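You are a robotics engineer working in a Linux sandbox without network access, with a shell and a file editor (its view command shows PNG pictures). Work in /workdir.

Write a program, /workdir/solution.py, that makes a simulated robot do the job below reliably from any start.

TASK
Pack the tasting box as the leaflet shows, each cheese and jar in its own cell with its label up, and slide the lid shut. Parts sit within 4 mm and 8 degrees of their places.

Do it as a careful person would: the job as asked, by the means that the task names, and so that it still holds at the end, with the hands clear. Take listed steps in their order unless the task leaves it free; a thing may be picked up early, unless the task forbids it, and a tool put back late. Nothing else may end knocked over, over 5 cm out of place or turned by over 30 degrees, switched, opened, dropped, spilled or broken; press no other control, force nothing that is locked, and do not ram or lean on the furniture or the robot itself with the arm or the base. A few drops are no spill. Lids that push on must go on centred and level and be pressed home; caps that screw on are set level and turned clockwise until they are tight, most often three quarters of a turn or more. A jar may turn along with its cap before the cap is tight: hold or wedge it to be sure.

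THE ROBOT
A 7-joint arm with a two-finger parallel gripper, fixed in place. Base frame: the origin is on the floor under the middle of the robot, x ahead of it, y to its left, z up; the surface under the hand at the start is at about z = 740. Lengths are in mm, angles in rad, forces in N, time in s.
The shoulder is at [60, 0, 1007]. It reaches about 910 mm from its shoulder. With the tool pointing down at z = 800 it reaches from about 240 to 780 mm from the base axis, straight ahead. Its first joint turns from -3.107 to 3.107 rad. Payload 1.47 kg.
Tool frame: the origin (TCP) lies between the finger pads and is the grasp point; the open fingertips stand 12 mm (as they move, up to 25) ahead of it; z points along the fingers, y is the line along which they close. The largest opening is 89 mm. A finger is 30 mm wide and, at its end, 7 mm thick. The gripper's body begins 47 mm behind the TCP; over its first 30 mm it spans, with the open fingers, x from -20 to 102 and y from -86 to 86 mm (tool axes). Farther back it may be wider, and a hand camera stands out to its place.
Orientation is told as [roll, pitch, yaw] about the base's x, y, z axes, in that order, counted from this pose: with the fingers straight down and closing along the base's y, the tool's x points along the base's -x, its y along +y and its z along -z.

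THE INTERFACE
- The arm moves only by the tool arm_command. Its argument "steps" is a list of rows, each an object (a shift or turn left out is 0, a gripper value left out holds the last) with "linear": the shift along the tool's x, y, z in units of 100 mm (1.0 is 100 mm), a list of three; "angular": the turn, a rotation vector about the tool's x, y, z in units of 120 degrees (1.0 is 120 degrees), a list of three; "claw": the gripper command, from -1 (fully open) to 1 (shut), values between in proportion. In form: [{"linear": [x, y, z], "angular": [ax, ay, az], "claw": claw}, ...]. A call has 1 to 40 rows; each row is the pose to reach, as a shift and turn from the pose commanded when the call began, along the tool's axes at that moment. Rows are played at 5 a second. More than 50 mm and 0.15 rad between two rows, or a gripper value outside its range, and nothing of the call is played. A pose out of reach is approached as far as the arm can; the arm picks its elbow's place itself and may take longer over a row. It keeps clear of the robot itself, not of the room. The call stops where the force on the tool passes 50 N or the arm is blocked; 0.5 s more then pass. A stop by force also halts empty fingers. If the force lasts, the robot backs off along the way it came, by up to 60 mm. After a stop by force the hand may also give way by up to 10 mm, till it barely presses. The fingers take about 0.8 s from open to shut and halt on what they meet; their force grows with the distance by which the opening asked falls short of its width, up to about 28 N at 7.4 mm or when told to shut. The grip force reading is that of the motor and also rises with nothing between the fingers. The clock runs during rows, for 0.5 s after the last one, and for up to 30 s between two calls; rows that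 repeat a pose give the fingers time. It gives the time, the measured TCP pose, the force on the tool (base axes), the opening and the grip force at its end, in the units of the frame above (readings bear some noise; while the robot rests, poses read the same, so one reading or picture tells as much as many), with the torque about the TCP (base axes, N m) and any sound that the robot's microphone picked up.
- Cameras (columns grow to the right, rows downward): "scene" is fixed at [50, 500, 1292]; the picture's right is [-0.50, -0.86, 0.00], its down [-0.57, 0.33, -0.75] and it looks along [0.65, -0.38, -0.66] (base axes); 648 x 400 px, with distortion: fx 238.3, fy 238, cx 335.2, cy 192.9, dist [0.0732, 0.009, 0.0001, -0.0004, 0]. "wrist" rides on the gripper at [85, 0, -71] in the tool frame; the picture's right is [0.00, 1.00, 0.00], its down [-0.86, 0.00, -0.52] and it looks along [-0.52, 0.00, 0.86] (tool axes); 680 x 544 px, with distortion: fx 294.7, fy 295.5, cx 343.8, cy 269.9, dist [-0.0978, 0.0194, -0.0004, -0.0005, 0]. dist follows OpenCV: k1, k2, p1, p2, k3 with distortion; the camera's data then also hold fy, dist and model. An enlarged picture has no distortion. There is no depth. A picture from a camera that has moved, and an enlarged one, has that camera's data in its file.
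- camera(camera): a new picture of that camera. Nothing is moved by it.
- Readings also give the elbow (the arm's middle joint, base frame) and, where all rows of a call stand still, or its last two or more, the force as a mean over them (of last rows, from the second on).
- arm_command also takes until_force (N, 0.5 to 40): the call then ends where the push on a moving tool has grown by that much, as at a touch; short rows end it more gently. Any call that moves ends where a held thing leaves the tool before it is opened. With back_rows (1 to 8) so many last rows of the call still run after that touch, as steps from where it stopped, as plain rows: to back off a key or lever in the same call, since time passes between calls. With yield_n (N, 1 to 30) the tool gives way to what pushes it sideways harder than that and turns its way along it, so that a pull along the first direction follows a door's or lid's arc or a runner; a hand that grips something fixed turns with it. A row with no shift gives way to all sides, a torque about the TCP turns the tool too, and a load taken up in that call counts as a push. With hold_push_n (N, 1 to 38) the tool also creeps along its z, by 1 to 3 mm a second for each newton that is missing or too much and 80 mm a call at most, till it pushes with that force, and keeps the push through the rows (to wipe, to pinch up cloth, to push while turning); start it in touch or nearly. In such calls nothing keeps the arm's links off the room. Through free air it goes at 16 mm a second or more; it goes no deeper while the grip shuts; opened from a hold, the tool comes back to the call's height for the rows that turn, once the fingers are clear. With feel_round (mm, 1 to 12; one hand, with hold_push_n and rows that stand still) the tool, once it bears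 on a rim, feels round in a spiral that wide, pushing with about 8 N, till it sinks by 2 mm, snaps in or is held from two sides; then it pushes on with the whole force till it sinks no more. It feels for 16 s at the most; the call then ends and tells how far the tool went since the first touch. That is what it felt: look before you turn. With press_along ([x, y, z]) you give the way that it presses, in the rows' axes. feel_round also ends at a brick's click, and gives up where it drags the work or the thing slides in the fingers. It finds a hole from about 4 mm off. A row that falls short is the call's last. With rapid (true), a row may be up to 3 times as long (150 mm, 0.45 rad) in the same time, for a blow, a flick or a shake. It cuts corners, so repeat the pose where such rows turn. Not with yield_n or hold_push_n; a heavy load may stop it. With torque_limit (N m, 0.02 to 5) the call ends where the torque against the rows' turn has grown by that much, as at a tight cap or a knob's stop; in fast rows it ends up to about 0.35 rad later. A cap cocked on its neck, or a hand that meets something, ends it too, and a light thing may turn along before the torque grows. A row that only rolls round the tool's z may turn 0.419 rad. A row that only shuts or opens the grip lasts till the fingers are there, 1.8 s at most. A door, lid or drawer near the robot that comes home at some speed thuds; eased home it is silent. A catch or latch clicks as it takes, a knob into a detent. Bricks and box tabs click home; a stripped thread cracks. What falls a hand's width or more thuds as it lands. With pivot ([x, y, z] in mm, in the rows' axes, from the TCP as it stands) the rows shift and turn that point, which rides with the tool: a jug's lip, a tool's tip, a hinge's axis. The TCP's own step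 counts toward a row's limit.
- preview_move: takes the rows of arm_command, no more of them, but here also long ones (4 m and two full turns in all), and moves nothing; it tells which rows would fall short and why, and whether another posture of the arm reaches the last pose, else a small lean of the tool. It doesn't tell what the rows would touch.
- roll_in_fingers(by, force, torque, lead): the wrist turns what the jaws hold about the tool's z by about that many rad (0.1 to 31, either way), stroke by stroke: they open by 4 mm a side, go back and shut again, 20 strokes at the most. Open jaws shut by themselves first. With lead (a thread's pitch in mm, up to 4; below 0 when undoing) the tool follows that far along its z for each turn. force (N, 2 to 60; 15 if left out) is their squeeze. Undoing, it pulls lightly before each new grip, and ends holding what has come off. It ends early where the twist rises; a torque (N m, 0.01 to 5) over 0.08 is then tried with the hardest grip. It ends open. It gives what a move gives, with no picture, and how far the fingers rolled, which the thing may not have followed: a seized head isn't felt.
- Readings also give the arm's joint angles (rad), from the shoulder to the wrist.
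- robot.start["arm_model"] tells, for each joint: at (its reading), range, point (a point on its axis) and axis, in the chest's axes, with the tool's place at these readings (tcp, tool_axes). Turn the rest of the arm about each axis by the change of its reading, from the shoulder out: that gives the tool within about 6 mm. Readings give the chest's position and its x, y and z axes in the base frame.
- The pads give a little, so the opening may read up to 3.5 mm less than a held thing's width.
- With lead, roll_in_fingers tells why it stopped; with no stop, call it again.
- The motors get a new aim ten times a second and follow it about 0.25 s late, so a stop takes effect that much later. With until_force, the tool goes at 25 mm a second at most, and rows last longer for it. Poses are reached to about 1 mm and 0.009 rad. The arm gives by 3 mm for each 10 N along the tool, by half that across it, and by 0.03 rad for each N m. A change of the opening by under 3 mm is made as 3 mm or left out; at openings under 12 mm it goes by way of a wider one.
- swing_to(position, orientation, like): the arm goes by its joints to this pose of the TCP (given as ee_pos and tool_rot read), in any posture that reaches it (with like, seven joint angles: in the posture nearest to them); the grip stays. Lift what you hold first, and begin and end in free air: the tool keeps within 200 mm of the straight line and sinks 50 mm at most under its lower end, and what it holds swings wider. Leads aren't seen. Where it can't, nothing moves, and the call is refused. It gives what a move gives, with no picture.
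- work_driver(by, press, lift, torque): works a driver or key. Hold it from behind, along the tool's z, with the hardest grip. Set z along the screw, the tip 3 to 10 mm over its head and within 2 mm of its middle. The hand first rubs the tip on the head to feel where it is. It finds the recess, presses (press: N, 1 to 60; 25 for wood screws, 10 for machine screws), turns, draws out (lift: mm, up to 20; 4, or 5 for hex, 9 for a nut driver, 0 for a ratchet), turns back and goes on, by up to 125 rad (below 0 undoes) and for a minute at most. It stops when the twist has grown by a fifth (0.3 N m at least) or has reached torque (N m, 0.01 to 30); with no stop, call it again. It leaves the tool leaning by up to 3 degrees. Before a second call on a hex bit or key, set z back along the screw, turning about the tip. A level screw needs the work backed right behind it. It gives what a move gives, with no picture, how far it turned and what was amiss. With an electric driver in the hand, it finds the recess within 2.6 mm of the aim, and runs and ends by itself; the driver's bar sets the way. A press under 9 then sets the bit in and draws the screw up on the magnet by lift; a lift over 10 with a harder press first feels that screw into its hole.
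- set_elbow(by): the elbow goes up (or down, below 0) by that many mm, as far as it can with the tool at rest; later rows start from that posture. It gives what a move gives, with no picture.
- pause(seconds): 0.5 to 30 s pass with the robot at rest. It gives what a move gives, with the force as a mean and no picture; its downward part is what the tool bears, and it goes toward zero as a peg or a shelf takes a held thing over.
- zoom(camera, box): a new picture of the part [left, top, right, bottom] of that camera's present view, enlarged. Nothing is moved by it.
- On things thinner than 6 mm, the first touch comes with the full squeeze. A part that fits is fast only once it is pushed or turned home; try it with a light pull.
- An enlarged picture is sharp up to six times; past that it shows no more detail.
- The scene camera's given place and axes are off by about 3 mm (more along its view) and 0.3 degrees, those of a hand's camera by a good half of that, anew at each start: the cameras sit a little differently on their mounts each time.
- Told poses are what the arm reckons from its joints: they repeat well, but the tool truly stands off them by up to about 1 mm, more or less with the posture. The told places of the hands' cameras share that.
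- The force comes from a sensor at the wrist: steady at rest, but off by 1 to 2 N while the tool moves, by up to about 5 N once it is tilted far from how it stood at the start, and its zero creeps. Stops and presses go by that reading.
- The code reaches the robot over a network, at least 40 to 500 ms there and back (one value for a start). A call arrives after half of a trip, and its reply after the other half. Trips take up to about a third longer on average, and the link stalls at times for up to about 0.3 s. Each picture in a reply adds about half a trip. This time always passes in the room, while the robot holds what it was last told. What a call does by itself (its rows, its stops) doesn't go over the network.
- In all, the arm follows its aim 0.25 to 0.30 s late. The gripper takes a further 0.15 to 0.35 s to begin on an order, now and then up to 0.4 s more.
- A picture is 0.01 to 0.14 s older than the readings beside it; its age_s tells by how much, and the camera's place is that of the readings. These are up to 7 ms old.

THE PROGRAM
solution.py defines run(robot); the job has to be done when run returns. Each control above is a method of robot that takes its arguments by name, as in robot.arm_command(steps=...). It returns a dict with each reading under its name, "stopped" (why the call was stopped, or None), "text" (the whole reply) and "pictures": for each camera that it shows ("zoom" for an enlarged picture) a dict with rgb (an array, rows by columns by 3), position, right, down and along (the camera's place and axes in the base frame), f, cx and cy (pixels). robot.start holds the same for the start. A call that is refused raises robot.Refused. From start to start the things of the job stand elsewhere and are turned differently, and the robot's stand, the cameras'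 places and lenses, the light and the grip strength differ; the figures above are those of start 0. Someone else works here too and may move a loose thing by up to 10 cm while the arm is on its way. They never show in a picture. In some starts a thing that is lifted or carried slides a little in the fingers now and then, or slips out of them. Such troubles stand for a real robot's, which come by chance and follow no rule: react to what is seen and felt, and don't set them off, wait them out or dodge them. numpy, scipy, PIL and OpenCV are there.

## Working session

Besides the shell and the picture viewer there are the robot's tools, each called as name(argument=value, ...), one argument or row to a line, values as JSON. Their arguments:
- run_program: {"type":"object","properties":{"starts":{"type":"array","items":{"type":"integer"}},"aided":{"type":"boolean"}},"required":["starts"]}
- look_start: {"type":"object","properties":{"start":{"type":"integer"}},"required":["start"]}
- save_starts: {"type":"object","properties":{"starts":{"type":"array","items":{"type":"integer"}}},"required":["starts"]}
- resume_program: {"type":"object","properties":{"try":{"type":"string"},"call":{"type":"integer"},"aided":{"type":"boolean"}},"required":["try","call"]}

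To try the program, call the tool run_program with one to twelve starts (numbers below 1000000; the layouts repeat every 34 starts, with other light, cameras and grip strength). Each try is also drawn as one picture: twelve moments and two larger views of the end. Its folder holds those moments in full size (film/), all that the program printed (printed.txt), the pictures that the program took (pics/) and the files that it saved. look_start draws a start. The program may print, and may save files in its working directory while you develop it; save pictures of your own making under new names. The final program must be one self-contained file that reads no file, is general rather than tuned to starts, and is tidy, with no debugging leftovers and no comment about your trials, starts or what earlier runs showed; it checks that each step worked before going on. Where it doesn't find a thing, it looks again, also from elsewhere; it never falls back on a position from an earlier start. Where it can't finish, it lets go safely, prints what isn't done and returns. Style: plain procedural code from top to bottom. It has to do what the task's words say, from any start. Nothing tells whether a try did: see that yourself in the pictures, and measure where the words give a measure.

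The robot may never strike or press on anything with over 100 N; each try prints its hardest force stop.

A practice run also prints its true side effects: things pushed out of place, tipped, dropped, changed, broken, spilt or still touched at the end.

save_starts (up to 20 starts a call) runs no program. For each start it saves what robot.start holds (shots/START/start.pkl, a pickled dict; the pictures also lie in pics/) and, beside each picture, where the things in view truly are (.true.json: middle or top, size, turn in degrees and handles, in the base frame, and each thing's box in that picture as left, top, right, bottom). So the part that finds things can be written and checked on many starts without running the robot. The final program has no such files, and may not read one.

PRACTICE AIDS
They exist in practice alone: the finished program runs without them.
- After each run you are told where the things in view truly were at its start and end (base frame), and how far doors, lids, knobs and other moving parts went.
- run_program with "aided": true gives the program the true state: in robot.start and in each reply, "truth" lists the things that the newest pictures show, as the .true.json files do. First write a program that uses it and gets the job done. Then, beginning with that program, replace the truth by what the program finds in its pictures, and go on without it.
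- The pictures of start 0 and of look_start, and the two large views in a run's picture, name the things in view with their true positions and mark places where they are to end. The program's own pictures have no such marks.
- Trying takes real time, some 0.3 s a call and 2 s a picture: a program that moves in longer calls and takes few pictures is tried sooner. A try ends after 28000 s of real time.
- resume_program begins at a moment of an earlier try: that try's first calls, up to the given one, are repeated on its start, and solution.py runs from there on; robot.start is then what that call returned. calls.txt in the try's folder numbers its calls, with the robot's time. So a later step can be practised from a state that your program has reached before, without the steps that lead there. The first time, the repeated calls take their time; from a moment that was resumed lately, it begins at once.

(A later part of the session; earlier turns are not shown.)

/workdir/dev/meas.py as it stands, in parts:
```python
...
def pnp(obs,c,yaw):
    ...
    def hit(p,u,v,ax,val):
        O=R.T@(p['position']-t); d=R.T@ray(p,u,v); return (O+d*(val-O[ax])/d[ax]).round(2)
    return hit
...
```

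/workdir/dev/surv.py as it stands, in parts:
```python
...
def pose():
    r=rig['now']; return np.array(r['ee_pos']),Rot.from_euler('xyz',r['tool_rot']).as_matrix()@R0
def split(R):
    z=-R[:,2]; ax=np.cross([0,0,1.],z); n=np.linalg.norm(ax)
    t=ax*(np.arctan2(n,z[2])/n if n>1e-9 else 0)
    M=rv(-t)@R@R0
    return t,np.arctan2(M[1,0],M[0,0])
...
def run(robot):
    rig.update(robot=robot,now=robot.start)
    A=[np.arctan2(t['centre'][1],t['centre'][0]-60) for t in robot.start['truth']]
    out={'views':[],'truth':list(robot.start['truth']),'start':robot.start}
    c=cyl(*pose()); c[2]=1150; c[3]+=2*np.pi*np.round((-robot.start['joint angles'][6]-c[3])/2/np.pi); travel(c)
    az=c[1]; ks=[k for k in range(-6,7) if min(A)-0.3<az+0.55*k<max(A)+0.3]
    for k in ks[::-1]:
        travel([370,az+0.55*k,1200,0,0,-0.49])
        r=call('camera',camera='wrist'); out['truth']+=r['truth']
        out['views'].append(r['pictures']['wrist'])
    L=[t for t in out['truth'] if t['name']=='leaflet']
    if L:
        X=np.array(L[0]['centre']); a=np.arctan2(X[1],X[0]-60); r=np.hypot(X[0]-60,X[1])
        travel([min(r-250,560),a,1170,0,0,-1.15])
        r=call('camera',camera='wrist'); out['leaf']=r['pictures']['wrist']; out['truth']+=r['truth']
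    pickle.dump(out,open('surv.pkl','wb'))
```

View /workdir/dev/m.png

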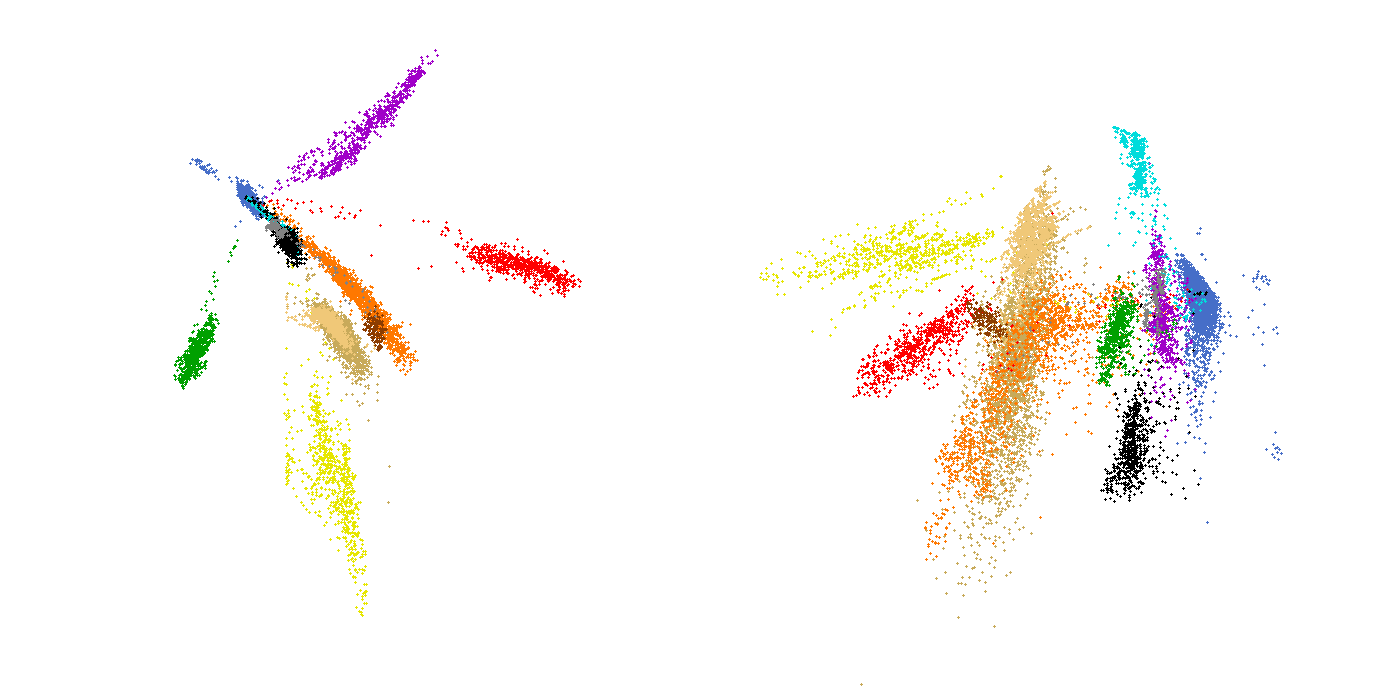

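```bash
cd /workdir; cat > dev/parts/a_head.py <<'E'
"""Pack the tasting box as its leaflet shows and slide the lid shut.

Lengths are in mm and angles in rad. Poses are 4x4 matrices in the base frame.
A thing's own frame has its origin in the middle of its underside; +x of the box
is its low, open end and +x of the lid is its handle.
"""
import itertools

import cv2
import numpy as np
from scipy.optimize import least_squares
from scipy.spatial.transform import Rotation

TABLE = 740.0
SHOULDER = np.array([60.0, 0.0, 1007.0])
DOWN = np.diag([-1.0, 1.0, -1.0, 1.0])  # the tool at roll = pitch = yaw = 0
FULL_OPEN = 88.8

FLOOR, WEB_TOP, SILL, GROOVE_TOP, RIM = 5.0, 35.0, 54.0, 60.3, 66.0  # heights in the box
SLOT_X, CELL_X, CELL_Y = 31.33, 62.67, 32.0
HANDLE_X = 87.5
LID_HOME = 3.5  # x of the shut lid in the box

# name: colour class, radius, height
GOODS = {
    "chilli cheese": ("red", 25.3, 40.0),
    "nettle cheese": ("green", 25.3, 40.0),
    "young cheese": ("yellow", 25.3, 40.0),
    "old cheese": ("black", 25.3, 40.0),
    "fig jar": ("purple", 22.5, 44.0),
    "mustard jar": ("white", 22.5, 44.0),
}

rig = {}  # the robot, its last reply and what has been learnt about its camera
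world = {}  # name: pose of each thing that has been found


# ---------------------------------------------------------------- geometry

def shift(x=0.0, y=0.0, z=0.0):
    pose = np.eye(4)
    pose[:3, 3] = x, y, z
    return pose


def turn(x=0.0, y=0.0, z=0.0):
    pose = np.eye(4)
    pose[:3, :3] = Rotation.from_rotvec([x, y, z]).as_matrix()
    return pose


def flat_pose(x, y, z, yaw):
    return shift(x, y, z) @ turn(z=yaw)


def inv(pose):
    return np.linalg.inv(pose)


def apply(pose, points):
    return np.asarray(points, float) @ pose[:3, :3].T + pose[:3, 3]


def rotvec(pose):
    return Rotation.from_matrix(pose[:3, :3]).as_rotvec()


def yaw_of(pose):
    return np.arctan2(pose[1, 0], pose[0, 0])


def tilt_of(pose):
    return np.arccos(np.clip(pose[2, 2], -1, 1))


def wrap(angle):
    return (angle + np.pi) % (2 * np.pi) - np.pi


def unit(v):
    return v / np.maximum(np.linalg.norm(v, axis=-1, keepdims=True), 1e-9)


def apart(a, b):
    return np.linalg.norm(a[:3, 3] - b[:3, 3])


def ramp(value, low, high):
    return np.clip((value - low) / (high - low), 0, 1)


def corners(slab):
    """A slab is (x0, x1, y0, y1, z0, z1)."""
    return np.array(list(itertools.product(slab[0:2], slab[2:4], slab[4:6])), float)


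def slab_edges(slab):
    c = corners(slab)
    return [(c[i], c[i | bit]) for i in range(8) for bit in (1, 2, 4) if not i & bit]


def both_sides(slab):
    return [slab, (*slab[:2], -slab[3], -slab[2], *slab[4:])]


def chain(*points):
    return list(zip(points, points[1:]))


def mirrored(edges):
    return list(edges) + [(np.multiply(a, (1, -1, 1)), np.multiply(b, (1, -1, 1))) for a, b in edges]


def ray_hits(origin, rays, slabs):
    """Distance along each ray to each slab (rays by slabs), infinite for a miss."""
    bounds = np.asarray(slabs, float).reshape(-1, 3, 2) - origin[None, :, None]
    t = bounds[None] / np.where(np.abs(rays) < 1e-9, 1e-9, rays)[:, None, :, None]
    near, far = t.min(3).max(2), t.max(3).min(2)
    return np.where((near < far) & (near > 0), near, np.inf)


# ---------------------------------------------------------------- shapes

def box_shape():
    slabs = [(-100, 100, -70, 70, 0, FLOOR), (-100, -92, -70, 70, 0, RIM), (92, 100, -70, 70, 0, SILL),
             (-92, 92, -2, 2, 0, WEB_TOP)]
    for slab in (-100, 100, 62, 70, 0, SILL), (-100, 100, 66, 70, 0, RIM), (-100, 100, 62, 70, GROOVE_TOP, RIM):
        slabs += both_sides(slab)
    edges = chain((100, 0, 0), (100, 70, 0), (-100, 70, 0), (-100, 0, 0))
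    edges += chain((-100, 0, RIM), (-100, 70, RIM), (100, 70, RIM), (100, 62, RIM), (-92, 62, RIM), (-92, 0, RIM))
    edges += [((x, 70, 0), (x, 70, RIM)) for x in (-100, 100)]
    edges += [((92, 0, SILL), (92, 62, SILL)), ((100, 0, SILL), (100, 66, SILL))]
    edges += [((a, 2, WEB_TOP), (b, 2, WEB_TOP)) for a, b in ((-92, -36), (-27, 27), (36, 92))]
    return {"slabs": slabs, "colours": ["wood"] * len(slabs), "edges": mirrored(edges),
            "hull": (-100, 100, -70, 70, 0, RIM)}


def lid_shape():
    handle = (HANDLE_X - 7, HANDLE_X + 7, -59, 59, 5, 19)
    edges = []
    for z in 0, 5:
        edges += chain((-95.5, 0, z), (-95.5, 61, z), (-87.5, 65, z), (95.5, 65, z), (95.5, 0, z))
    return {"slabs": [(-87.5, 95.5, -65, 65, 0, 5), (-95.5, -87.5, -61.5, 61.5, 0, 5), handle],
            "colours": ["wood", "wood", "brown"], "edges": mirrored(edges) + slab_edges(handle),
            "creases": False, "hull": (-95.5, 95.5, -65, 65, 0, 19)}


def plate_shape(slab, colour):
    return {"slabs": [slab], "colours": [colour], "edges": slab_edges(slab), "creases": False, "hull": slab}


def round_shape(colour, radius, height):
    """A cheese is seen by its rounded outline, a jar by that of its cap."""
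    if colour in ("purple", "white"):
        profile = [(radius, height - 10), (radius, height - 1), (radius - 1, height)]
    else:
        arc = np.linspace(0, np.pi / 2, 4)
        profile = [(radius - 6 + 6 * np.cos(a), z + s * 6 * np.sin(a)) for a in arc
                   for z, s in ((6, -1), (height - 6, 1))]
    around = np.linspace(0, 2 * np.pi, 48, endpoint=False)
    skin = np.array([(r * np.cos(a), r * np.sin(a), z) for r, z in profile for a in around])
    hull = (-radius, radius, -radius, radius, 0, height)
    return {"skin": skin, "colours": [colour], "slabs": [hull], "hull": hull}


SHEET = turn(x=-np.radians(27.0))  # the leaflet's sheet leans back from its bottom edge
SHAPES = {name: round_shape(*facts) for name, facts in GOODS.items()}
SHAPES["box"] = box_shape()
SHAPES["lid"] = lid_shape()
SHAPES["leaflet"] = plate_shape((-210, 210, 0, 1, 0, 297), "paper")
DIVIDERS = ("divider 1", "divider 2")
SHAPES.update({name: plate_shape((-2, 2, -61, 61, 0, 30), "brown") for name in DIVIDERS})


def finger_tip(width):
    """How far the fingertips stand ahead of the TCP at this opening."""
    return np.sqrt(55.0 ** 2 - (width / 2 - 8.9) ** 2) - 30.0


def finger_slabs(width):
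    tip, half = finger_tip(width), width / 2
    return (both_sides((-16, 16, half, half + 8, tip - 40, tip))
            + both_sides((-18, 18, max(half - 8, 0), half + 18, tip - 56, tip - 38))
            + [(-20, 20, -half - 42, half + 42, -80, tip - 52), (-22, 22, -55, 55, -80, -46)])
E
cat > dev/parts/c_see.py <<'E'


# ---------------------------------------------------------------- pictures

def told_camera(data):
    pose = shift(*data["position"])
    axes = np.column_stack([data["right"], data["down"], data["along"]])
    pose[:3, :3] = Rotation.from_matrix(axes).as_matrix()
    return pose


def prepare(data, width):
    """A wrist picture without distortion, with its colour classes and the hand masked out."""
    rgb, centre = data["rgb"], np.array([data["cx"], data["cy"]])
    seen = np.ones(rgb.shape[:2], np.uint8)
    if "dist" in data:
        lens = np.array([[data["f"], 0, centre[0]], [0, data["fy"], centre[1]], [0, 0, 1]])
        centre = centre + 40
        ideal = np.array([[data["f"], 0, centre[0]], [0, data["f"], centre[1]], [0, 0, 1]])
        maps = cv2.initUndistortRectifyMap(lens, np.asarray(data["dist"], float), None, ideal,
                                           (rgb.shape[1] + 80, rgb.shape[0] + 80), cv2.CV_32FC1)
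        rgb = cv2.remap(rgb, *maps, cv2.INTER_CUBIC, borderMode=cv2.BORDER_REPLICATE)
        seen = cv2.remap(seen, *maps, cv2.INTER_NEAREST)
    pic = {"rgb": cv2.GaussianBlur(rgb.astype(np.float32), (0, 0), 0.7), "f": data["f"], "centre": centre,
           "told": told_camera(data), "seen": seen}
    pic["tool"] = pic["told"] @ inv(rig["mount"])
    for slab in finger_slabs(width):
        blot(pic, apply(pic["tool"], corners(np.add(slab, [-2, 2] * 3))))
    pic["class"] = colour_classes(pic)
    return pic


def eye(pic):
    return pic["told"] @ rig["mount error"]


def project(pic, points, camera=None):
    local = apply(inv(eye(pic) if camera is None else camera), points)
    return local[..., :2] / np.maximum(local[..., 2:], 5.0) * pic["f"] + pic["centre"]


def blot(pic, points):
    """Mask out what a convex body with these corners covers."""
    outline = cv2.convexHull(project(pic, points).clip(-20000, 20000).astype(np.int32))
    cv2.fillConvexPoly(pic["seen"], outline, 0)


def without(pics, names):
    """Copies of the pictures in which these things are masked out."""
    copies = [dict(pic, seen=pic["seen"].copy()) for pic in pics]
    for pic, name in itertools.product(copies, names):
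        if name in world:
            blot(pic, apply(world[name], corners(np.add(SHAPES[name]["hull"], [-3, 3] * 3))))
    return copies


def sample(image, pixels):
    pixels = np.asarray(pixels, np.float32)
    return cv2.remap(image, pixels[..., 0], pixels[..., 1], cv2.INTER_LINEAR)


def colour_classes(pic):
    """Soft masks by hue, saturation and lightness, with the blue table as the reference."""
    log = np.log(pic["rgb"].clip(0) + 12)
    tone = np.dstack([log[..., 0] - log[..., 1], log[..., 2] - log[..., 1], log.mean(2)])
    blueness = tone[..., 1] - tone[..., 0]
    table = (blueness > 0.12) & (blueness < 0.6) & (np.abs(tone[..., :2].sum(2)) < 0.12)
    table &= (tone[..., 2] > 4.5) & (pic["seen"] > 0)
    if table.mean() > 0.04:
        rig["table tones"] = rig.get("table tones", []) + [np.median(tone[table], axis=0)]
    reference = np.median(rig.get("table tones", [(-0.13, 0.11, 5.0)]), axis=0)
    if table.mean() > 0.04:
        reference[2] = rig["table tones"][-1][2]
    u, v, light = np.moveaxis((tone - reference - (0.12, -0.12, 0)).astype(np.float32), 2, 0)
    hue, strength = np.degrees(np.arctan2(v, u)), np.hypot(u, v)

    def band(low, high, soft):
        return ramp(hue, low - soft, low + soft) * ramp(hue, high + soft, high - soft)

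    neutral = ramp(strength, 0.17, 0.11) * ramp(v - u, 0.19, 0.11)
    return {
        "table": ramp(v - u, 0.10, 0.18) * ramp(np.abs(u + v), 0.16, 0.08) * ramp(strength, 0.42, 0.32),
        "wood": band(-92, -54, 3) * ramp(strength, 0.08, 0.2) * ramp(strength, 0.75, 0.62),
        "brown": band(-54, -25, 3) * ramp(strength, 0.08, 0.24),
        "red": band(-25, 15, 5) * ramp(strength, 0.25, 0.5),
        "yellow": band(-100, -66, 3) * ramp(strength, 0.36, 0.56),
        "green": band(-165, -108, 8) * ramp(strength, 0.12, 0.32),
        "purple": band(25, 85, 10) * ramp(strength, 0.08, 0.2),
        "black": neutral * ramp(light, -0.12, -0.35),
        "white": neutral * ramp(light, 0.15, 0.35),
        "paper": neutral * ramp(light, -0.1, 0.1),
    }


# ---------------------------------------------------------------- fitting a shape to its edges

def outline_samples(shape, origin):
    """Points and tangents on the outline of a convex shape seen from origin, and its colour."""
    skin = shape["skin"]
    ahead = unit(skin.mean(0) - origin)
    across = unit(np.cross(ahead, (0.61, 0.53, 0.59)))
    local = (skin - origin) @ np.column_stack([across, np.cross(ahead, across), ahead])
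    ring = skin[cv2.convexHull((1000 * local[:, :2] / local[:, 2:]).astype(np.float32), returnPoints=False).ravel()]
    points, tangents = along_edges(chain(*ring, ring[0]), 3.0)
    normals = unit(np.cross(tangents, points - origin))
    tangents *= np.sign(np.sum(normals * (points - skin.mean(0)), axis=1))[:, None]
    return points, tangents, np.tile([0, -1], (len(points), 1))


def along_edges(edges, spacing):
    points, tangents = [], []
    for a, b in np.array(edges, float):
        count = max(1, int(np.linalg.norm(b - a) / spacing))
        points += [a + (b - a) * (k + 0.5) / count for k in range(count)]
        tangents += [unit(b - a)] * count
    return np.array(points), np.array(tangents)


def edge_samples(shape, origin):
    """Visible edge points, their tangents and the slab seen on either side (-1: background)."""
    if "skin" in shape:
        return outline_samples(shape, origin)
    if "points" not in shape:
        shape["points"], shape["tangents"] = along_edges(shape["edges"], 4.0)
    points, tangents = shape["points"], shape["tangents"]
    visible = ray_hits(origin, unit(points - origin), shape["slabs"]).min(1) > np.linalg.norm(points - origin, axis=1) - 1
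    points, tangents = points[visible], tangents[visible]
    normals = unit(np.cross(tangents, points - origin))
    sides = []
    for side in -0.4, 0.4:
        hits = ray_hits(origin, unit(points + side * normals - origin), shape["slabs"])
        sides.append(np.where(np.isfinite(hits.min(1)), hits.argmin(1), -1))
    return points, tangents, np.column_stack(sides)


def match_edges(pic, shape, pose, reach, creases):
    """Look across each expected edge, up to reach mm away, for the change of colour that it should show."""
    origin = apply(inv(pose), eye(pic)[:3, 3])
    points, tangents, sides = edge_samples(shape, origin)
    names = np.array(shape["colours"] + [""])[sides]
    crease = names[:, 0] == names[:, 1]
    pixels = project(pic, apply(pose, points))
    along = unit(project(pic, apply(pose, points + tangents)) - pixels)
    out = project(pic, apply(pose, points + unit(np.cross(tangents, points - origin)))) - pixels
    normals = along[:, ::-1] * (1, -1)
    scale = np.sum(out * normals, axis=1)
    normals, scale = normals * np.sign(scale)[:, None], np.maximum(np.abs(scale), 1e-3)
    keep = (sample(pic["seen"], pixels[None])[0] > 0) & (~crease | (creases and shape.get("creases", True)))
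    if keep.sum() < 3:
        return None
    points, names, crease, pixels, normals, scale = (a[keep] for a in (points, names, crease, pixels, normals, scale))
    half = int(np.ceil(max(reach * np.median(scale), 2))) + 3
    lines = pixels[:, None] + np.arange(-half, half + 1)[None, :, None] * normals[:, None]
    rgb = sample(pic["rgb"], lines)
    slope = np.linalg.norm(rgb[:, 4:-2] - rgb[:, 2:-4], axis=2) / (rgb[:, 3:-3].mean(2) + 30)
    step = np.zeros(lines.shape[:2], np.float32)
    for colour in set(shape["colours"]):
        step += sample(pic["class"][colour], lines) * ((names[:, 0] == colour) * 1.0 - (names[:, 1] == colour))[:, None]
    change = np.clip(step[:, :-6] + step[:, 1:-5] - step[:, 5:-1] - step[:, 6:], 0, 2) / 2
    change[crease] = 1.0
    score = np.minimum(slope, 0.3 + 0.3 * slope) * ramp(change, 0.15, 0.7)
    score *= cv2.erode(sample(pic["seen"], lines), np.ones((1, 7)))[:, 3:-3]
    offsets = np.arange(-half + 3, half - 2)
    best = np.argmax(score * (1 - 0.5 * (offsets / (half - 2)) ** 2), axis=1).clip(1, len(offsets) - 2)
    rows = np.arange(len(points))
    left, peak, right = (slope[rows, best + k] for k in (-1, 0, 1))
    offset = offsets[best] + np.clip(0.5 * (right - left) / np.maximum(2 * peak - left - right, 1e-6), -1, 1)
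    found = score[rows, best] > 0.05
    return {"pic": pic, "points": points[found], "pixels": (pixels + offset[:, None] * normals)[found],
            "normals": normals[found], "scale": scale[found], "expected": len(points)}


def edge_errors(match, pose, camera=None):
    missed = project(match["pic"], apply(pose, match["points"]), camera) - match["pixels"]
    return np.sum(missed * match["normals"], axis=1) / match["scale"]


def nudged(pose, step):
    moved = turn(*step[3:]) @ pose
    moved[:3, 3] = pose[:3, 3] + step[:3]
    return moved


ON_TABLE = np.array([30, 30, 0.02, 1e-4, 1e-4, 0.3])  # how freely a fit may shift and turn a thing
LOOSE = np.array([30, 30, 10, 0.1, 0.1, 0.3])
STANDING = np.array([30, 30, 0.02, 1e-4, 1e-4, 1e-4])


def fit(pics, name, start, freedom, reaches=(8, 4, 2, 1.2)):
    """The pose at which the thing's edges match the pictures, and the share of them that do."""
    shape, step, matches = SHAPES[name], np.zeros(6), []
    for reach in reaches:
        matches = [match_edges(pic, shape, nudged(start, step), reach, reach < 3) for pic in pics]
        matches = [match for match in matches if match]
        if sum(len(match["points"]) for match in matches) < 8:
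            return start, 0.0

        def errors(trial):
            misses = np.concatenate([edge_errors(match, nudged(start, trial)) for match in matches]) / (0.25 * reach)
            return np.concatenate([np.sign(misses) * np.sqrt(np.log1p(misses ** 2)), trial / freedom])

        step = least_squares(errors, step, x_scale=np.minimum(freedom, [1, 1, 1, 0.01, 0.01, 0.01]), max_nfev=12).x
    pose = nudged(start, step)
    good = sum(np.sum(np.abs(edge_errors(m, pose)) < 0.5 + 0.7 / m["scale"]) for m in matches)
    return pose, good / max(sum(match["expected"] for match in matches), 20)


# ---------------------------------------------------------------- finding things on the table

CELL = 3.0  # mm per cell of a map


def map_grid(middle, half):
    steps = np.arange(-half, half + 1, CELL)
    return np.dstack(np.meshgrid(middle[0] + steps, middle[1] + steps))


def class_maps(pics, grid, colour, height):
    """For each picture, a colour class laid out on the plane at this height, NaN where not seen."""
    points = np.dstack([grid, np.full(grid.shape[:2], TABLE + height)])
    maps = []
    for pic in pics:
        pixels = project(pic, points)
        maps.append(np.where(sample(pic["seen"], pixels) > 0, sample(pic["class"][colour], pixels), np.nan))
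    return np.array(maps, np.float32)


def mean_map(pics, grid, colour, height, unseen=0.0):
    maps = class_maps(pics, grid, colour, height)
    count = np.isfinite(maps).sum(0)
    return np.where(count > 0, np.nansum(maps, axis=0) / np.maximum(count, 1), unseen).astype(np.float32)


def mean_over(image, region, size, yaw=0.0):
    """At each cell, the mean of a map over region(x, y), which is turned by yaw."""
    steps = np.arange(-int(size / CELL), int(size / CELL) + 1) * CELL
    x, y = np.meshgrid(steps, steps)
    kernel = region(x * np.cos(yaw) + y * np.sin(yaw), y * np.cos(yaw) - x * np.sin(yaw)).astype(np.float32)
    return cv2.filter2D(image, -1, kernel / kernel.sum(), borderType=cv2.BORDER_CONSTANT)


def ring(inner, outer):
    return lambda x, y: (np.hypot(x, y) >= inner) & (np.hypot(x, y) <= outer)


def patch(x0, x1, y0, y1):
    return lambda x, y: (x >= x0) & (x <= x1) & (y >= y0) & (y <= y1)


def frame(length, width, inner, outer):
    def region(x, y):
        outside = np.maximum(np.abs(x) - length / 2, np.abs(y) - width / 2)
        return (outside >= inner) & (outside <= outer)
    return region


def peaks(grid, score_at, yaws, count, spread):
    """The best few (score, x, y, yaw), at least spread apart."""
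    scores = np.array([score_at(yaw) for yaw in yaws])
    best, which, found = scores.max(0), scores.argmax(0), []
    for _ in range(count):
        cell = np.unravel_index(best.argmax(), best.shape)
        found.append((best[cell], *grid[cell], yaws[which[cell]]))
        best[np.linalg.norm(grid - grid[cell], axis=2) < spread] = -9
    return found


def on_table(pics, grid, inner, outer):
    return ramp(mean_over(mean_map(pics, grid, "table", 0), ring(inner, outer), outer), 0.05, 0.25)


def box_guesses(pics, grid):
    wood = np.minimum(mean_map(pics, grid, "wood", 0, 0.5), mean_map(pics, grid, "wood", RIM, 0.5))
    backed = on_table(pics, grid, 125, 170)

    def score(yaw):
        return backed * (mean_over(wood, frame(200, 140, -12, 0), 140, yaw)
                         - mean_over(wood, frame(200, 140, 0, 12), 140, yaw))

    return [flat_pose(x, y, TABLE, yaw + flip) for s, x, y, yaw in peaks(grid, score, np.arange(0, np.pi, 0.07), 2, 40)
            for flip in (0, np.pi) if s > 0.25]


def lid_guesses(pics, grid):
    wood, brown = mean_map(pics, grid, "wood", 16, 0.4), mean_map(pics, grid, "brown", 28, 0.2)
    backed = on_table(pics, grid, 120, 160)

    def score(yaw):
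        return backed * (mean_over(wood, patch(-95, 78, -65, 65), 135, yaw)
                         - mean_over(wood, frame(191, 130, 2, 14), 135, yaw)
                         + 0.5 * mean_over(brown, patch(78, 97, -59, 59), 135, yaw))

    return [flat_pose(x, y, TABLE + lift, yaw) for s, x, y, yaw in peaks(grid, score, np.arange(0, 2 * np.pi, 0.09), 2, 40)
            for lift in (2, 13) if s > 0.5]


def divider_guesses(pics, grid):
    brown = mean_map(pics, grid, "brown", 28)
    timber = brown + mean_map(pics, grid, "wood", 28)
    backed = on_table(pics, grid, 70, 120)

    def score(yaw):
        return backed * (mean_over(brown, patch(-4, 4, -60, 60), 80, yaw)
                         - mean_over(timber, frame(10, 122, 10, 18), 80, yaw))

    return [flat_pose(x, y, TABLE + 6, yaw) for s, x, y, yaw in peaks(grid, score, np.arange(0, np.pi, 0.06), 3, 45)
            if s > 0.15]


def leaflet_guesses(pics, grid):
    paper, table = mean_map(pics, grid, "paper", 3, 0.2), mean_map(pics, grid, "table", 3, 0.3)

    def score(yaw):
        return (mean_over(paper, patch(-210, 210, 0, 14), 240, yaw) * mean_over(table, patch(-210, 210, -18, 0), 240, yaw)
                - 0.25 * mean_over(paper, lambda x, y: patch(212, 235, -10, 14)(np.abs(x), y), 240, yaw))

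    return [flat_pose(x, y, TABLE, yaw) @ SHEET for s, x, y, yaw in peaks(grid, score, np.arange(0, 2 * np.pi, 0.05), 4, 60)
            if s > 0.15]


def goods_guesses(pics, grid, name):
    colour, radius, height = GOODS[name]
    own = mean_map(pics, grid, colour, height - 3)
    score = mean_over(own, ring(14, radius - 1), 60) - 0.7 * mean_over(own, ring(radius + 12, radius + 26), 60)
    score *= on_table(pics, grid, 35, 70)
    return [shift(x, y, TABLE) for s, x, y, _ in peaks(grid, lambda yaw: score, [0], 3, 40) if s > 0.25]


def find(pics, name, middle, half):
    """Search a square of the table for a thing; gives its pose and how well it fits, or None."""
    grid = map_grid(middle, half)
    if name in GOODS:
        guesses, freedom = goods_guesses(pics, grid, name), STANDING
    elif name in DIVIDERS:
        guesses, freedom = divider_guesses(pics, grid), ON_TABLE
    else:
        guess, freedom = {"box": (box_guesses, ON_TABLE), "lid": (lid_guesses, LOOSE),
                          "leaflet": (leaflet_guesses, ON_TABLE)}[name]
        guesses = guess(pics, grid)
    fits = [fit(pics, name, guess, freedom, (14, 8, 4, 2)) for guess in guesses]
    return max(fits, key=lambda result: result[1], default=(None, 0.0))
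E
cat > dev/off.py <<'E'
import pickle,sys,time,glob
exec(''.join(open(f).read() for f in sorted(glob.glob('/workdir/dev/parts/*.py'))))
from PIL import Image
def init(start):
    rig.clear(); world.clear()
    T=shift(*start['ee_pos']); T[:3,:3]=Rotation.from_euler('xyz',start['tool_rot']).as_matrix(); T=T@DOWN
    rig['mount']=inv(T)@told_camera(start['pictures']['wrist']); rig['mount error']=np.eye(4)
def draw(pic,items,sc=1):
    im=cv2.resize(pic['rgb'].clip(0,255).astype('u1'),None,fx=sc,fy=sc); im[cv2.resize(pic['seen'],None,fx=sc,fy=sc)==0]//=2
    for name,pose in items:
        pts,_,_=edge_samples(SHAPES[name],apply(inv(pose),eye(pic)[:3,3]))
        for u,v in project(pic,apply(pose,pts)): cv2.circle(im,(int((u+.5)*sc),int((v+.5)*sc)),0,(255,0,255),-1)
    return im
TN={'box':'open tasting box','lid':'sliding box lid','leaflet':'leaflet','divider 1':'cross divider','divider 2':'cross divider'}
def truth_err(truth,name,pose):
    c=[t for t in truth if t['name']==TN.get(name) or (name in GOODS and name.split()[0] in t['name'])]
    if not c or pose is None: return None
    if name=='leaflet':
        P=pose@inv(SHEET); t=c[0]; return apply(inv(P),t['centre']).round(0), round(np.degrees(wrap(yaw_of(P)-np.radians(t['yaw']))),1)
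    h=SHAPES[name]['hull']; m=apply(pose,[0,0,h[5]/2]); t=min(c,key=lambda t:np.linalg.norm(m-t['centre']))
    dy=np.degrees(wrap(yaw_of(pose)-np.radians(t['yaw'])))
    if name in DIVIDERS: dy=(dy+90)%180-90
    if name in GOODS: dy=0
    return (m-t['centre']).round(1),round(float(dy),1),round(float(np.degrees(tilt_of(pose))-t['tilt']),1)
E
cat > dev/t_surv.py <<'E'
exec(open('dev/off.py').read())
for s in map(int,sys.argv[1:]):
    o=pickle.load(open(f'runs/007_start{s}/surv.pkl','rb')); init(o['start']); t0=time.time()
    pics=[prepare(v,88.8) for v in o['views']]
    mid=np.mean([t['centre'] for t in o['truth']],0)
    print('start',s)
    for name in ['box','leaflet','lid',*DIVIDERS,*GOODS]:
        pose,q=find(without(pics,list(world)),name,mid,600)
        if pose is not None: world[name]=pose
        e=truth_err(o['truth'],name,pose)
        if name in('leaflet','lid','box') or e is None or np.abs(e[0]).max()>3.5 or q<.5: print('  ',name,round(q,2),e)
    print('  t',round(time.time()-t0,1))
    Image.fromarray(np.hstack([draw(p,world.items()) for p in pics])).save(f'dev/g/s{s}.png')
E
python3 dev/t_surv.py 0 1 2 3 4 5 6 7 8 9 10 11
```

```text
start 0
   box 0.86 (array([-0.2, -1.7, -0. ]), 0.3, 0.0)
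   leaflet 0.53 (array([ -0.,  95., 133.]), np.float64(-0.4))
   lid 0.92 (array([-0.8, -1.2,  4.4]), 0.5, 0.9)
   divider 2 0.49 (array([-0.5, -1.7,  0. ]), 0.7, 0.0)
  t 10.4
start 1
   box 0.8 (array([-1.1,  0.8, -0. ]), 0.4, 0.0)
   leaflet 0.54 None
   lid 0.68 (array([ 1.2,  0.8, -4.3]), -0.8, 0.6)
   divider 1 0.47 (array([0. , 2.6, 0. ]), -0.3, 0.0)
   divider 2 0.45 (array([0.8, 4.3, 0. ]), 0.2, 0.0)
   fig jar 0.51 (array([-4.3,  2.3, -0. ]), 0.0, 0.0)
  t 10.6
start 2
   box 0.61 (array([ 1.3,  1.7, -0. ]), -0.2, 0.0)
   leaflet 0.48 None
   lid 0.89 (array([ 2.5, -1.7, -7.2]), 0.0, -0.9)
   divider 1 0.41 (array([ 4.6,  3.5, -0. ]), 1.3, 0.0)
   divider 2 0.36 (array([ 2. ,  0.2, -0. ]), 3.1, 0.0)
  t 10.6
start 3
   box 0.53 (array([-1.2,  3.1,  0. ]), -0.1, 0.0)
   leaflet 0.36 None
   lid 0.52 (array([-1. ,  3.4,  0.5]), -0.1, 0.3)
   divider 1 0.38 (array([-1.1,  1.1, -0. ]), -1.0, 0.0)
   divider 2 0.36 (array([-1.1,  0.7, -0. ]), 0.2, 0.0)
   chilli cheese 0.61 (array([-0.1,  4.7, -0. ]), 0.0, 0.0)
   nettle cheese 0.63 (array([1.2, 4.7, 0. ]), 0.0, 0.0)
   young cheese 0.69 (array([-0.4,  4. ,  0. ]), 0.0, 0.0)
   fig jar 0.41 (array([-0.8,  1.6, -0. ]), 0.0, 0.0)
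   mustard jar 0.69 (array([-0.2,  4. ,  0. ]), 0.0, 0.0)
  t 10.5
start 4
   box 0.7 (array([ 0.6,  3.1, -0.1]), 0.3, 0.0)
   leaflet 0.86 None
   lid 0.96 (array([ 1.6,  0.6, -3.3]), 0.2, -0.2)
   divider 2 0.5 (array([3.5, 3.3, 0. ]), 0.7, 0.0)
  t 10.2
start 5
   box 0.72 (array([ 0.9, -2.9, -0. ]), -0.1, 0.0)
   leaflet 0.61 None
   lid 0.92 (array([ 0.7, -1.9,  4.8]), 0.6, 2.4)
   divider 1 0.39 (array([-0.1, -2. , -0. ]), 1.4, 0.0)
   divider 2 0.36 (array([-0.3, -5.7, -0. ]), 1.6, 0.0)
   chilli cheese 0.71 (array([-0.5, -4.8, -0. ]), 0.0, 0.0)
   nettle cheese 0.71 (array([-0.1, -4.9, -0. ]), 0.0, 0.0)
   young cheese 0.86 (array([ 0.1, -5.3, -0. ]), 0.0, 0.0)
   fig jar 0.64 (array([ 2.1, -5.5, -0. ]), 0.0, 0.0)
   mustard jar 0.76 (array([ 0.4, -5.7, -0. ]), 0.0, 0.0)
  t 9.9
start 6
   box 0.68 (array([ 0.5, -1.2, -0. ]), 0.6, 0.0)
   leaflet 0.63 None
   lid 0.76 (array([ 0. , -3. , -0.1]), 0.2, 3.5)
   divider 1 0.37 (array([ 1.5, -1.1, -0. ]), 1.7, 0.0)
   divider 2 0.36 (array([ 1.9, -2.9,  0. ]), 0.9, 0.0)
   fig jar 0.37 (array([ 0.8, -0.4, -0. ]), 0.0, 0.0)
  t 11.1
start 7
   box 0.85 (array([0.9, 0.3, 0. ]), 0.0, 0.0)
   leaflet 0.75 None
   lid 0.72 (array([1. , 0.7, 1.8]), -0.4, 0.2)
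  t 9.9
start 8
   box 0.68 (array([-0.7, -0.7, -0.1]), -0.1, 0.0)
   leaflet 0.78 None
   lid 0.84 (array([-1.5,  0. , -2. ]), -0.2, 0.6)
   divider 1 0.46 (array([-0.7, -1.1, -0. ]), 0.0, 0.0)
   divider 2 0.35 (array([-0.6, -0.1, -0. ]), 0.6, 0.0)
  t 10.8
start 9
   box 0.78 (array([-0.2,  1.3,  0. ]), -0.2, 0.0)
   leaflet 0.59 None
   lid 0.81 (array([0.8, 0.4, 4.7]), 0.6, 0.1)
   divider 2 0.41 (array([ 2.1,  0.7, -0. ]), 1.5, 0.0)
   young cheese 0.92 (array([-0. ,  4.5,  0. ]), 0.0, 0.0)
  t 11.0
start 10
   box 0.7 (array([ 2.1,  1.5, -0. ]), 0.1, 0.0)
   leaflet 0.41 (array([  1.,  92., 133.]), np.float64(-0.4))
   lid 0.7 (array([ 5. , -0.3,  4.2]), 0.1, 4.0)
   divider 1 0.44 (array([0.1, 0.5, 0. ]), -0.7, 0.0)
   divider 2 0.35 (array([0.3, 1.3, 0. ]), -0.5, 0.0)
   chilli cheese 0.96 (array([ 1.7,  4.5, -0. ]), 0.0, 0.0)
   nettle cheese 0.94 (array([ 3.1,  4.2, -0. ]), 0.0, 0.0)
   old cheese 0.94 (array([2.9, 4.7, 0. ]), 0.0, 0.0)
   mustard jar 0.93 (array([3.3, 4.7, 0. ]), 0.0, 0.0)
  t 11.5
start 11
   box 0.68 (array([ 1.8,  1.5, -0. ]), -0.5, 0.0)
   leaflet 0.48 None
   lid 0.76 (array([ 1.6,  0.4, -2.8]), -0.2, -0.5)
   divider 1 0.42 (array([ 4.9,  2.7, -0. ]), 1.4, 0.0)
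   divider 2 0.39 (array([ 4.8,  2.7, -0. ]), 0.9, 0.0)
  t 10.3
```

```bash
cd /workdir; cat > dev/parts/b_move.py <<'E'


# ---------------------------------------------------------------- reach and clearance

def surface_points(slab, spacing):
    axes = [np.linspace(a, b, int(np.ceil((b - a) / spacing)) + 1) for a, b in zip(slab[::2], slab[1::2])]
    points = np.array(list(itertools.product(*axes)))
    return points[np.any((points == slab[::2]) | (points == slab[1::2]), axis=1)]


def hand_points(width):
    """Points on the hand, its camera and the wrist, in the tool frame."""
    slabs = finger_slabs(width) + [(50, 104, -28, 28, -115, -47), (-45, 45, -56, 56, -200, -75),
                                   (-55, 55, -55, 55, -300, -200)]
    return np.vstack([surface_points(slab, 8 if k < 4 else 25) for k, slab in enumerate(slabs)])


def gap_to(name, points, pose=None):
    """Distance from each point to a thing, negative inside it."""
    local = apply(inv(world[name] if pose is None else pose), points)
    hull = (-210, 210, 0, 130, -60, 297) if name == "leaflet" else SHAPES[name]["hull"]
    beyond = np.maximum(hull[::2] - local, local - hull[1::2])
    if name in GOODS:
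        beyond[..., 0] = beyond[..., 1] = np.hypot(local[..., 0], local[..., 1]) - hull[1]
        beyond = beyond[..., 1:]
    return np.linalg.norm(beyond.clip(0), axis=-1) + beyond.max(-1).clip(None, 0)


def clearance(points, skip=()):
    """The least distance from these points to the robot's foot and the things found so far."""
    foot = np.hypot(*(points[..., :2] - SHOULDER[:2]).T).min() - 90
    return min([foot] + [gap_to(name, points).min() for name in world if name not in skip])


def split_lean(pose):
    """A tool pose as its lean from upright (a level rotation vector) and its yaw."""
    axis = np.cross((0, 0, 1), -pose[:3, 2])
    lean = unit(axis) * np.arctan2(np.linalg.norm(axis), -pose[2, 2])
    return lean, yaw_of(turn(*-lean) @ pose @ DOWN)


def polar(pose):
    """Radius, bearing and height about the first joint; the last joint's turn; the lean seen along the bearing."""
    x, y, z = pose[:3, 3] - (SHOULDER[0], 0, 0)
    bearing = np.arctan2(y, x)
    lean, yaw = split_lean(pose)
    return np.array([np.hypot(x, y), bearing, z, wrap(yaw - bearing - np.pi), *apply(turn(z=-bearing), lean)[:2]])


def from_polar(c):
    return (shift(SHOULDER[0]) @ turn(z=c[1]) @ shift(c[0], 0, c[2]) @ turn(c[4], c[5])
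            @ turn(z=c[3] + np.pi) @ DOWN)


def stretch_left(pose):
    """How much farther the wrist could get from the shoulder at this tool pose."""
    x, y, z = apply(inv(pose), SHOULDER)
    return 648 - np.hypot(np.hypot(x, y) - 76, z + 247)


def reach_margin(pose):
    """Room to spare (mm) against full stretch, the robot's own body and the last joint's stop."""
    c = polar(pose)
    return min(stretch_left(pose) - 12, c[0] - 215, (2.7 - abs(c[3])) * 100)


def upright(x, y, z, yaw):
    return flat_pose(x, y, z, yaw) @ DOWN


def leaned(pose, angle):
    """The pose with the fingers swung away from the robot by this angle."""
    c = polar(pose)
    c[5] -= angle
    return from_polar(c)


def raised(pose, by):
    return shift(z=by) @ pose


# ---------------------------------------------------------------- moving

def call(control, **arguments):
    reply = getattr(rig["robot"], control)(**arguments)
    if "ee_pos" in reply:
        rig["now"] = reply
    return reply


def tool():
    pose = shift(*rig["now"]["ee_pos"])
    pose[:3, :3] = Rotation.from_euler("xyz", rig["now"]["tool_rot"]).as_matrix()
    return pose @ DOWN


def opening():
    return float(np.clip(rig["now"]["gripper_width"], 0, FULL_OPEN))


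def claw_for(width):
    return float(np.clip(1 - 2 * width / FULL_OPEN, -1, 1))


def play(poses, widths=None, **options):
    """Run through these tool poses, one per row; gives the reason if the arm was stopped."""
    for first in range(0, len(poses), 40):
        back, rows = inv(tool()), []
        for k in range(first, min(first + 40, len(poses))):
            step = back @ poses[k]
            rows.append({"linear": (step[:3, 3] / 100).tolist(), "angular": (rotvec(step) / np.radians(120)).tolist()})
            if widths is not None:
                rows[-1]["claw"] = claw_for(widths[k])
        stopped = call("arm_command", steps=rows, **options)["stopped"]
        if stopped:
            return stopped
    return None


def between(start, goal, step):
    change = np.concatenate([goal[:3, 3] - start[:3, 3], rotvec(goal @ inv(start))])
    count = int(np.ceil(max(np.linalg.norm(change[:3]) / step, np.linalg.norm(change[3:]) / min(0.12, step / 100), 1)))
    return [nudged(start, change * k / count) for k in range(1, count + 1)]


def line(goal, step=25.0, rest=1, **options):
    """Go straight to a pose, by step mm per row, and stay there for some rows."""
    return play(between(tool(), goal, step) + [goal] * rest, **options)


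def settle(goal):
    """Take out what is left between the tool and a pose."""
    for _ in range(3):
        if apart(tool(), goal) < 0.35 and np.linalg.norm(rotvec(goal @ inv(tool()))) < 0.0025:
            break
        line(goal, rest=2)


def grip(width):
    call("arm_command", steps=[{"claw": claw_for(width)}] * 2)
    return opening()


def polar_path(stations, step):
    poses = []
    for a, b in zip(stations, stations[1:]):
        d = b - a
        length = np.linalg.norm([d[0], d[1] * max(a[0], b[0]), d[2]])
        angle = abs(d[1] + d[3]) + np.hypot(d[4], d[5]) + abs(d[1]) * max(np.hypot(*a[4:]), np.hypot(*b[4:]))
        count = int(np.ceil(max(length / step, angle / (step * 0.003)) - 0.01))
        poses += [from_polar(a + d * k / count) for k in range(1, count + 1)]
    return poses


def travel(goal):
    """Swing to a pose in free air, by the lowest way that keeps the hand and its load clear."""
    start, end = polar(tool()), polar(goal)
    start[3] += 2 * np.pi * np.round((-rig["now"]["joint angles"][6] - start[3]) / (2 * np.pi))
    points = hand_points(opening())
    if rig.get("held"):
        points = np.vstack([points, apply(rig["in hand"], surface_points(SHAPES[rig["held"]]["hull"], 20))])
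    skip = [rig.get("held")]
    wanted = min(20, clearance(apply(tool(), points), skip) - 1, clearance(apply(goal, points), skip) - 1)
    best = (-np.inf, [])
    for height, radius in itertools.product((0, 900, 960, 1040, 1120), (900, 560, 470, 380, 320)):
        stations = [start, start.copy(), end.copy(), end]
        for c in stations[1:3]:
            c[0], c[2] = min(c[0], radius), max(c[2], height)
        path = polar_path(stations, 32 if rig.get("held") else 42) + [goal]
        room = min(min(clearance(apply(pose, points), skip), stretch_left(pose) + 20) for pose in path)
        if room > best[0]:
            best = (room, path)
        if room >= wanted:
            break
    stopped = None
    for first in range(0, len(best[1]), 18):
        stopped = stopped or play(best[1][first:first + 18] + [goal] * (first + 18 >= len(best[1])))
    return stopped
E
cat > dev/parts/d_look.py <<'E'


# ---------------------------------------------------------------- looking

def photo(points=None):
    """A wrist picture, enlarged to take in these points if any are given."""
    if points is None:
        return prepare(call("camera", camera="wrist")["pictures"]["wrist"], opening())
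    lens = rig["lens"]
    local = apply(inv(tool() @ rig["mount"]), points)
    ideal = (local[:, :2] / np.maximum(local[:, 2:], 10)).clip(-1.4, 1.4)
    pixels = ideal * (1 + lens["dist"][0] * np.sum(ideal ** 2, axis=1, keepdims=True)) * lens["f"] + (lens["cx"], lens["cy"])
    size = np.array(lens["rgb"].shape[1::-1])
    half = np.clip(np.max(np.ptp(pixels, axis=0) / size) * 0.5 + 0.02, 0.1, 0.5) * size
    middle = np.clip((pixels.min(0) + pixels.max(0)) / 2, half, size - half)
    box = [int(round(v)) for v in (*(middle - half), *(middle + half))]
    return prepare(call("zoom", camera="wrist", box=box)["pictures"]["zoom"], opening())


def photo_of(name, margin=12.0, pose=None):
    hull = np.add(SHAPES[name]["hull"], [-margin, margin, -margin, margin, 0, 0])
    return photo(apply(world[name] if pose is None else pose, corners(hull)))


def survey_view(bearing, radius=370.0):
    travel(from_polar([radius, bearing, 1200, 0, 0, -0.49]))
    call("pause", seconds=0.5)
    return photo()


def table_at(pics, bearing):
    """Whether the pictures show table within reach at this bearing."""
    grid = np.array([[from_polar([r, bearing + b, 0, 0, 0, 0])[:2, 3] for r in range(350, 800, 15)]
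                     for b in np.linspace(-0.1, 0.1, 9)])
    return mean_map(pics, grid, "table", 0).mean() > 0.25


def survey():
    """Pictures from high above, over all of the table that the arm can reach."""
    first = polar(tool())[1]
    pics = [survey_view(first)]
    for way in 1, -1:
        bearing = first + 0.55 * way
        while abs(bearing) < 2.6 and table_at(pics, bearing + 0.05 * way):
            pics.append(survey_view(bearing))
            bearing += 0.55 * way
    return pics


def begin(robot):
    rig.clear()
    world.clear()
    rig.update(robot=robot, now=robot.start, lens=robot.start["pictures"]["wrist"])
    rig["mount"] = inv(tool()) @ told_camera(rig["lens"])
    rig["mount error"] = np.eye(4)
E
cat > dev/build.py <<'E'
import sys,glob
s=''.join(open(f).read() for f in sorted(glob.glob('/workdir/dev/parts/*.py')))
for f in sys.argv[1:]: s+='\n\n'+open(f).read()
open('/workdir/solution.py','w').write(s); compile(s,'s','exec')
E
cat > dev/x1.py <<'E'
import pickle
LOG=[]
_prep=prepare
def prepare(data,width):
    LOG.append((data,width,rig['now']['ee_pos'],rig['now']['tool_rot'])); return _prep(data,width)
def show(t=''):
    r=rig['now']; print(t,r['clock'],r['ee_pos'],r['tool_rot'],'F',r['wrist_force'],r['wrist_torque'],'w',r['gripper_width'],r['finger_force'],r['stopped'],[l for l in r['text'].split('\n') if 'sound' in l or 'hear' in l])
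def run(robot):
    begin(robot)
    line(raised(tool(),1150-tool()[2,3]),40)
    pics=survey()
    for name in ['box','leaflet','lid',*DIVIDERS,*GOODS]:
        pose,q=find(without(pics,list(world)),name,(450,150),700)
        if pose is not None: world[name]=pose
        print(name,q,pose[:3,3].round(1),np.degrees(yaw_of(pose)).round(1))
    B=world['box']; b=polar(upright(*B[:3,3],0))[1]
    for g,h in ((0,250),(1.3,250),(2.4,230),(-1.3,250),(-2.4,230),(0,330)):
        G=upright(B[0,3],B[1,3],TABLE+h,b+np.pi+g)
        print(g,'clear',clearance(apply(G,hand_points(88))),travel(G)); show('arr'); call('pause',seconds=0.6); show('view')
        pic=photo_of('box'); B,q=fit([pic],'box',B,ON_TABLE); P,q2=fit([pic],'box',B,LOOSE*[1,1,1,1,1,1],(2,1.2,1))
        print(B[:3,3].round(2),np.degrees(yaw_of(B)).round(2),q,'free',P[:3,3].round(2),np.degrees(Rotation.from_matrix(P[:3,:3]).as_euler('xyz')).round(2),q2)
    world['box']=B
    # touch the floor of the box
    G=B@upright(0,32,120,np.pi/2)
    if reach_margin(G)<30: G=G@turn(z=np.pi)
    travel(G); grip(0); show('closed')
    line(raised(G,-75),20); show()
    print(line(raised(G,-100),2,until_force=3)); show('touch'); print(rig['now']['text'])
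    call('pause',seconds=0.6); show()
    line(G); grip(25)
    G=B@upright(0,0,120,0)
    if reach_margin(G)<30: G=G@turn(z=np.pi)
    travel(G); line(raised(G,-120+15+25),15,until_force=8); show('at web')
    grip(0); show('gripped'); 
    line(raised(tool(),55),10); show('lifted'); print(rig['now']['text'])
    G=tool(); c=polar(G); c[0]-=30; c[3]+=1.57 if c[3]<0 else -1.57
    play(polar_path([polar(G),c],25)); show('turned')
    line(raised(tool(),-45),10); show()
    line(raised(tool(),-20),2,until_force=5); show('down')
    grip(25); line(raised(tool(),100)); show()
    pickle.dump({'log':LOG,'start':robot.start},open('log.pkl','wb'))
E
python3 dev/build.py dev/x1.py
```

```text
(no output)
```

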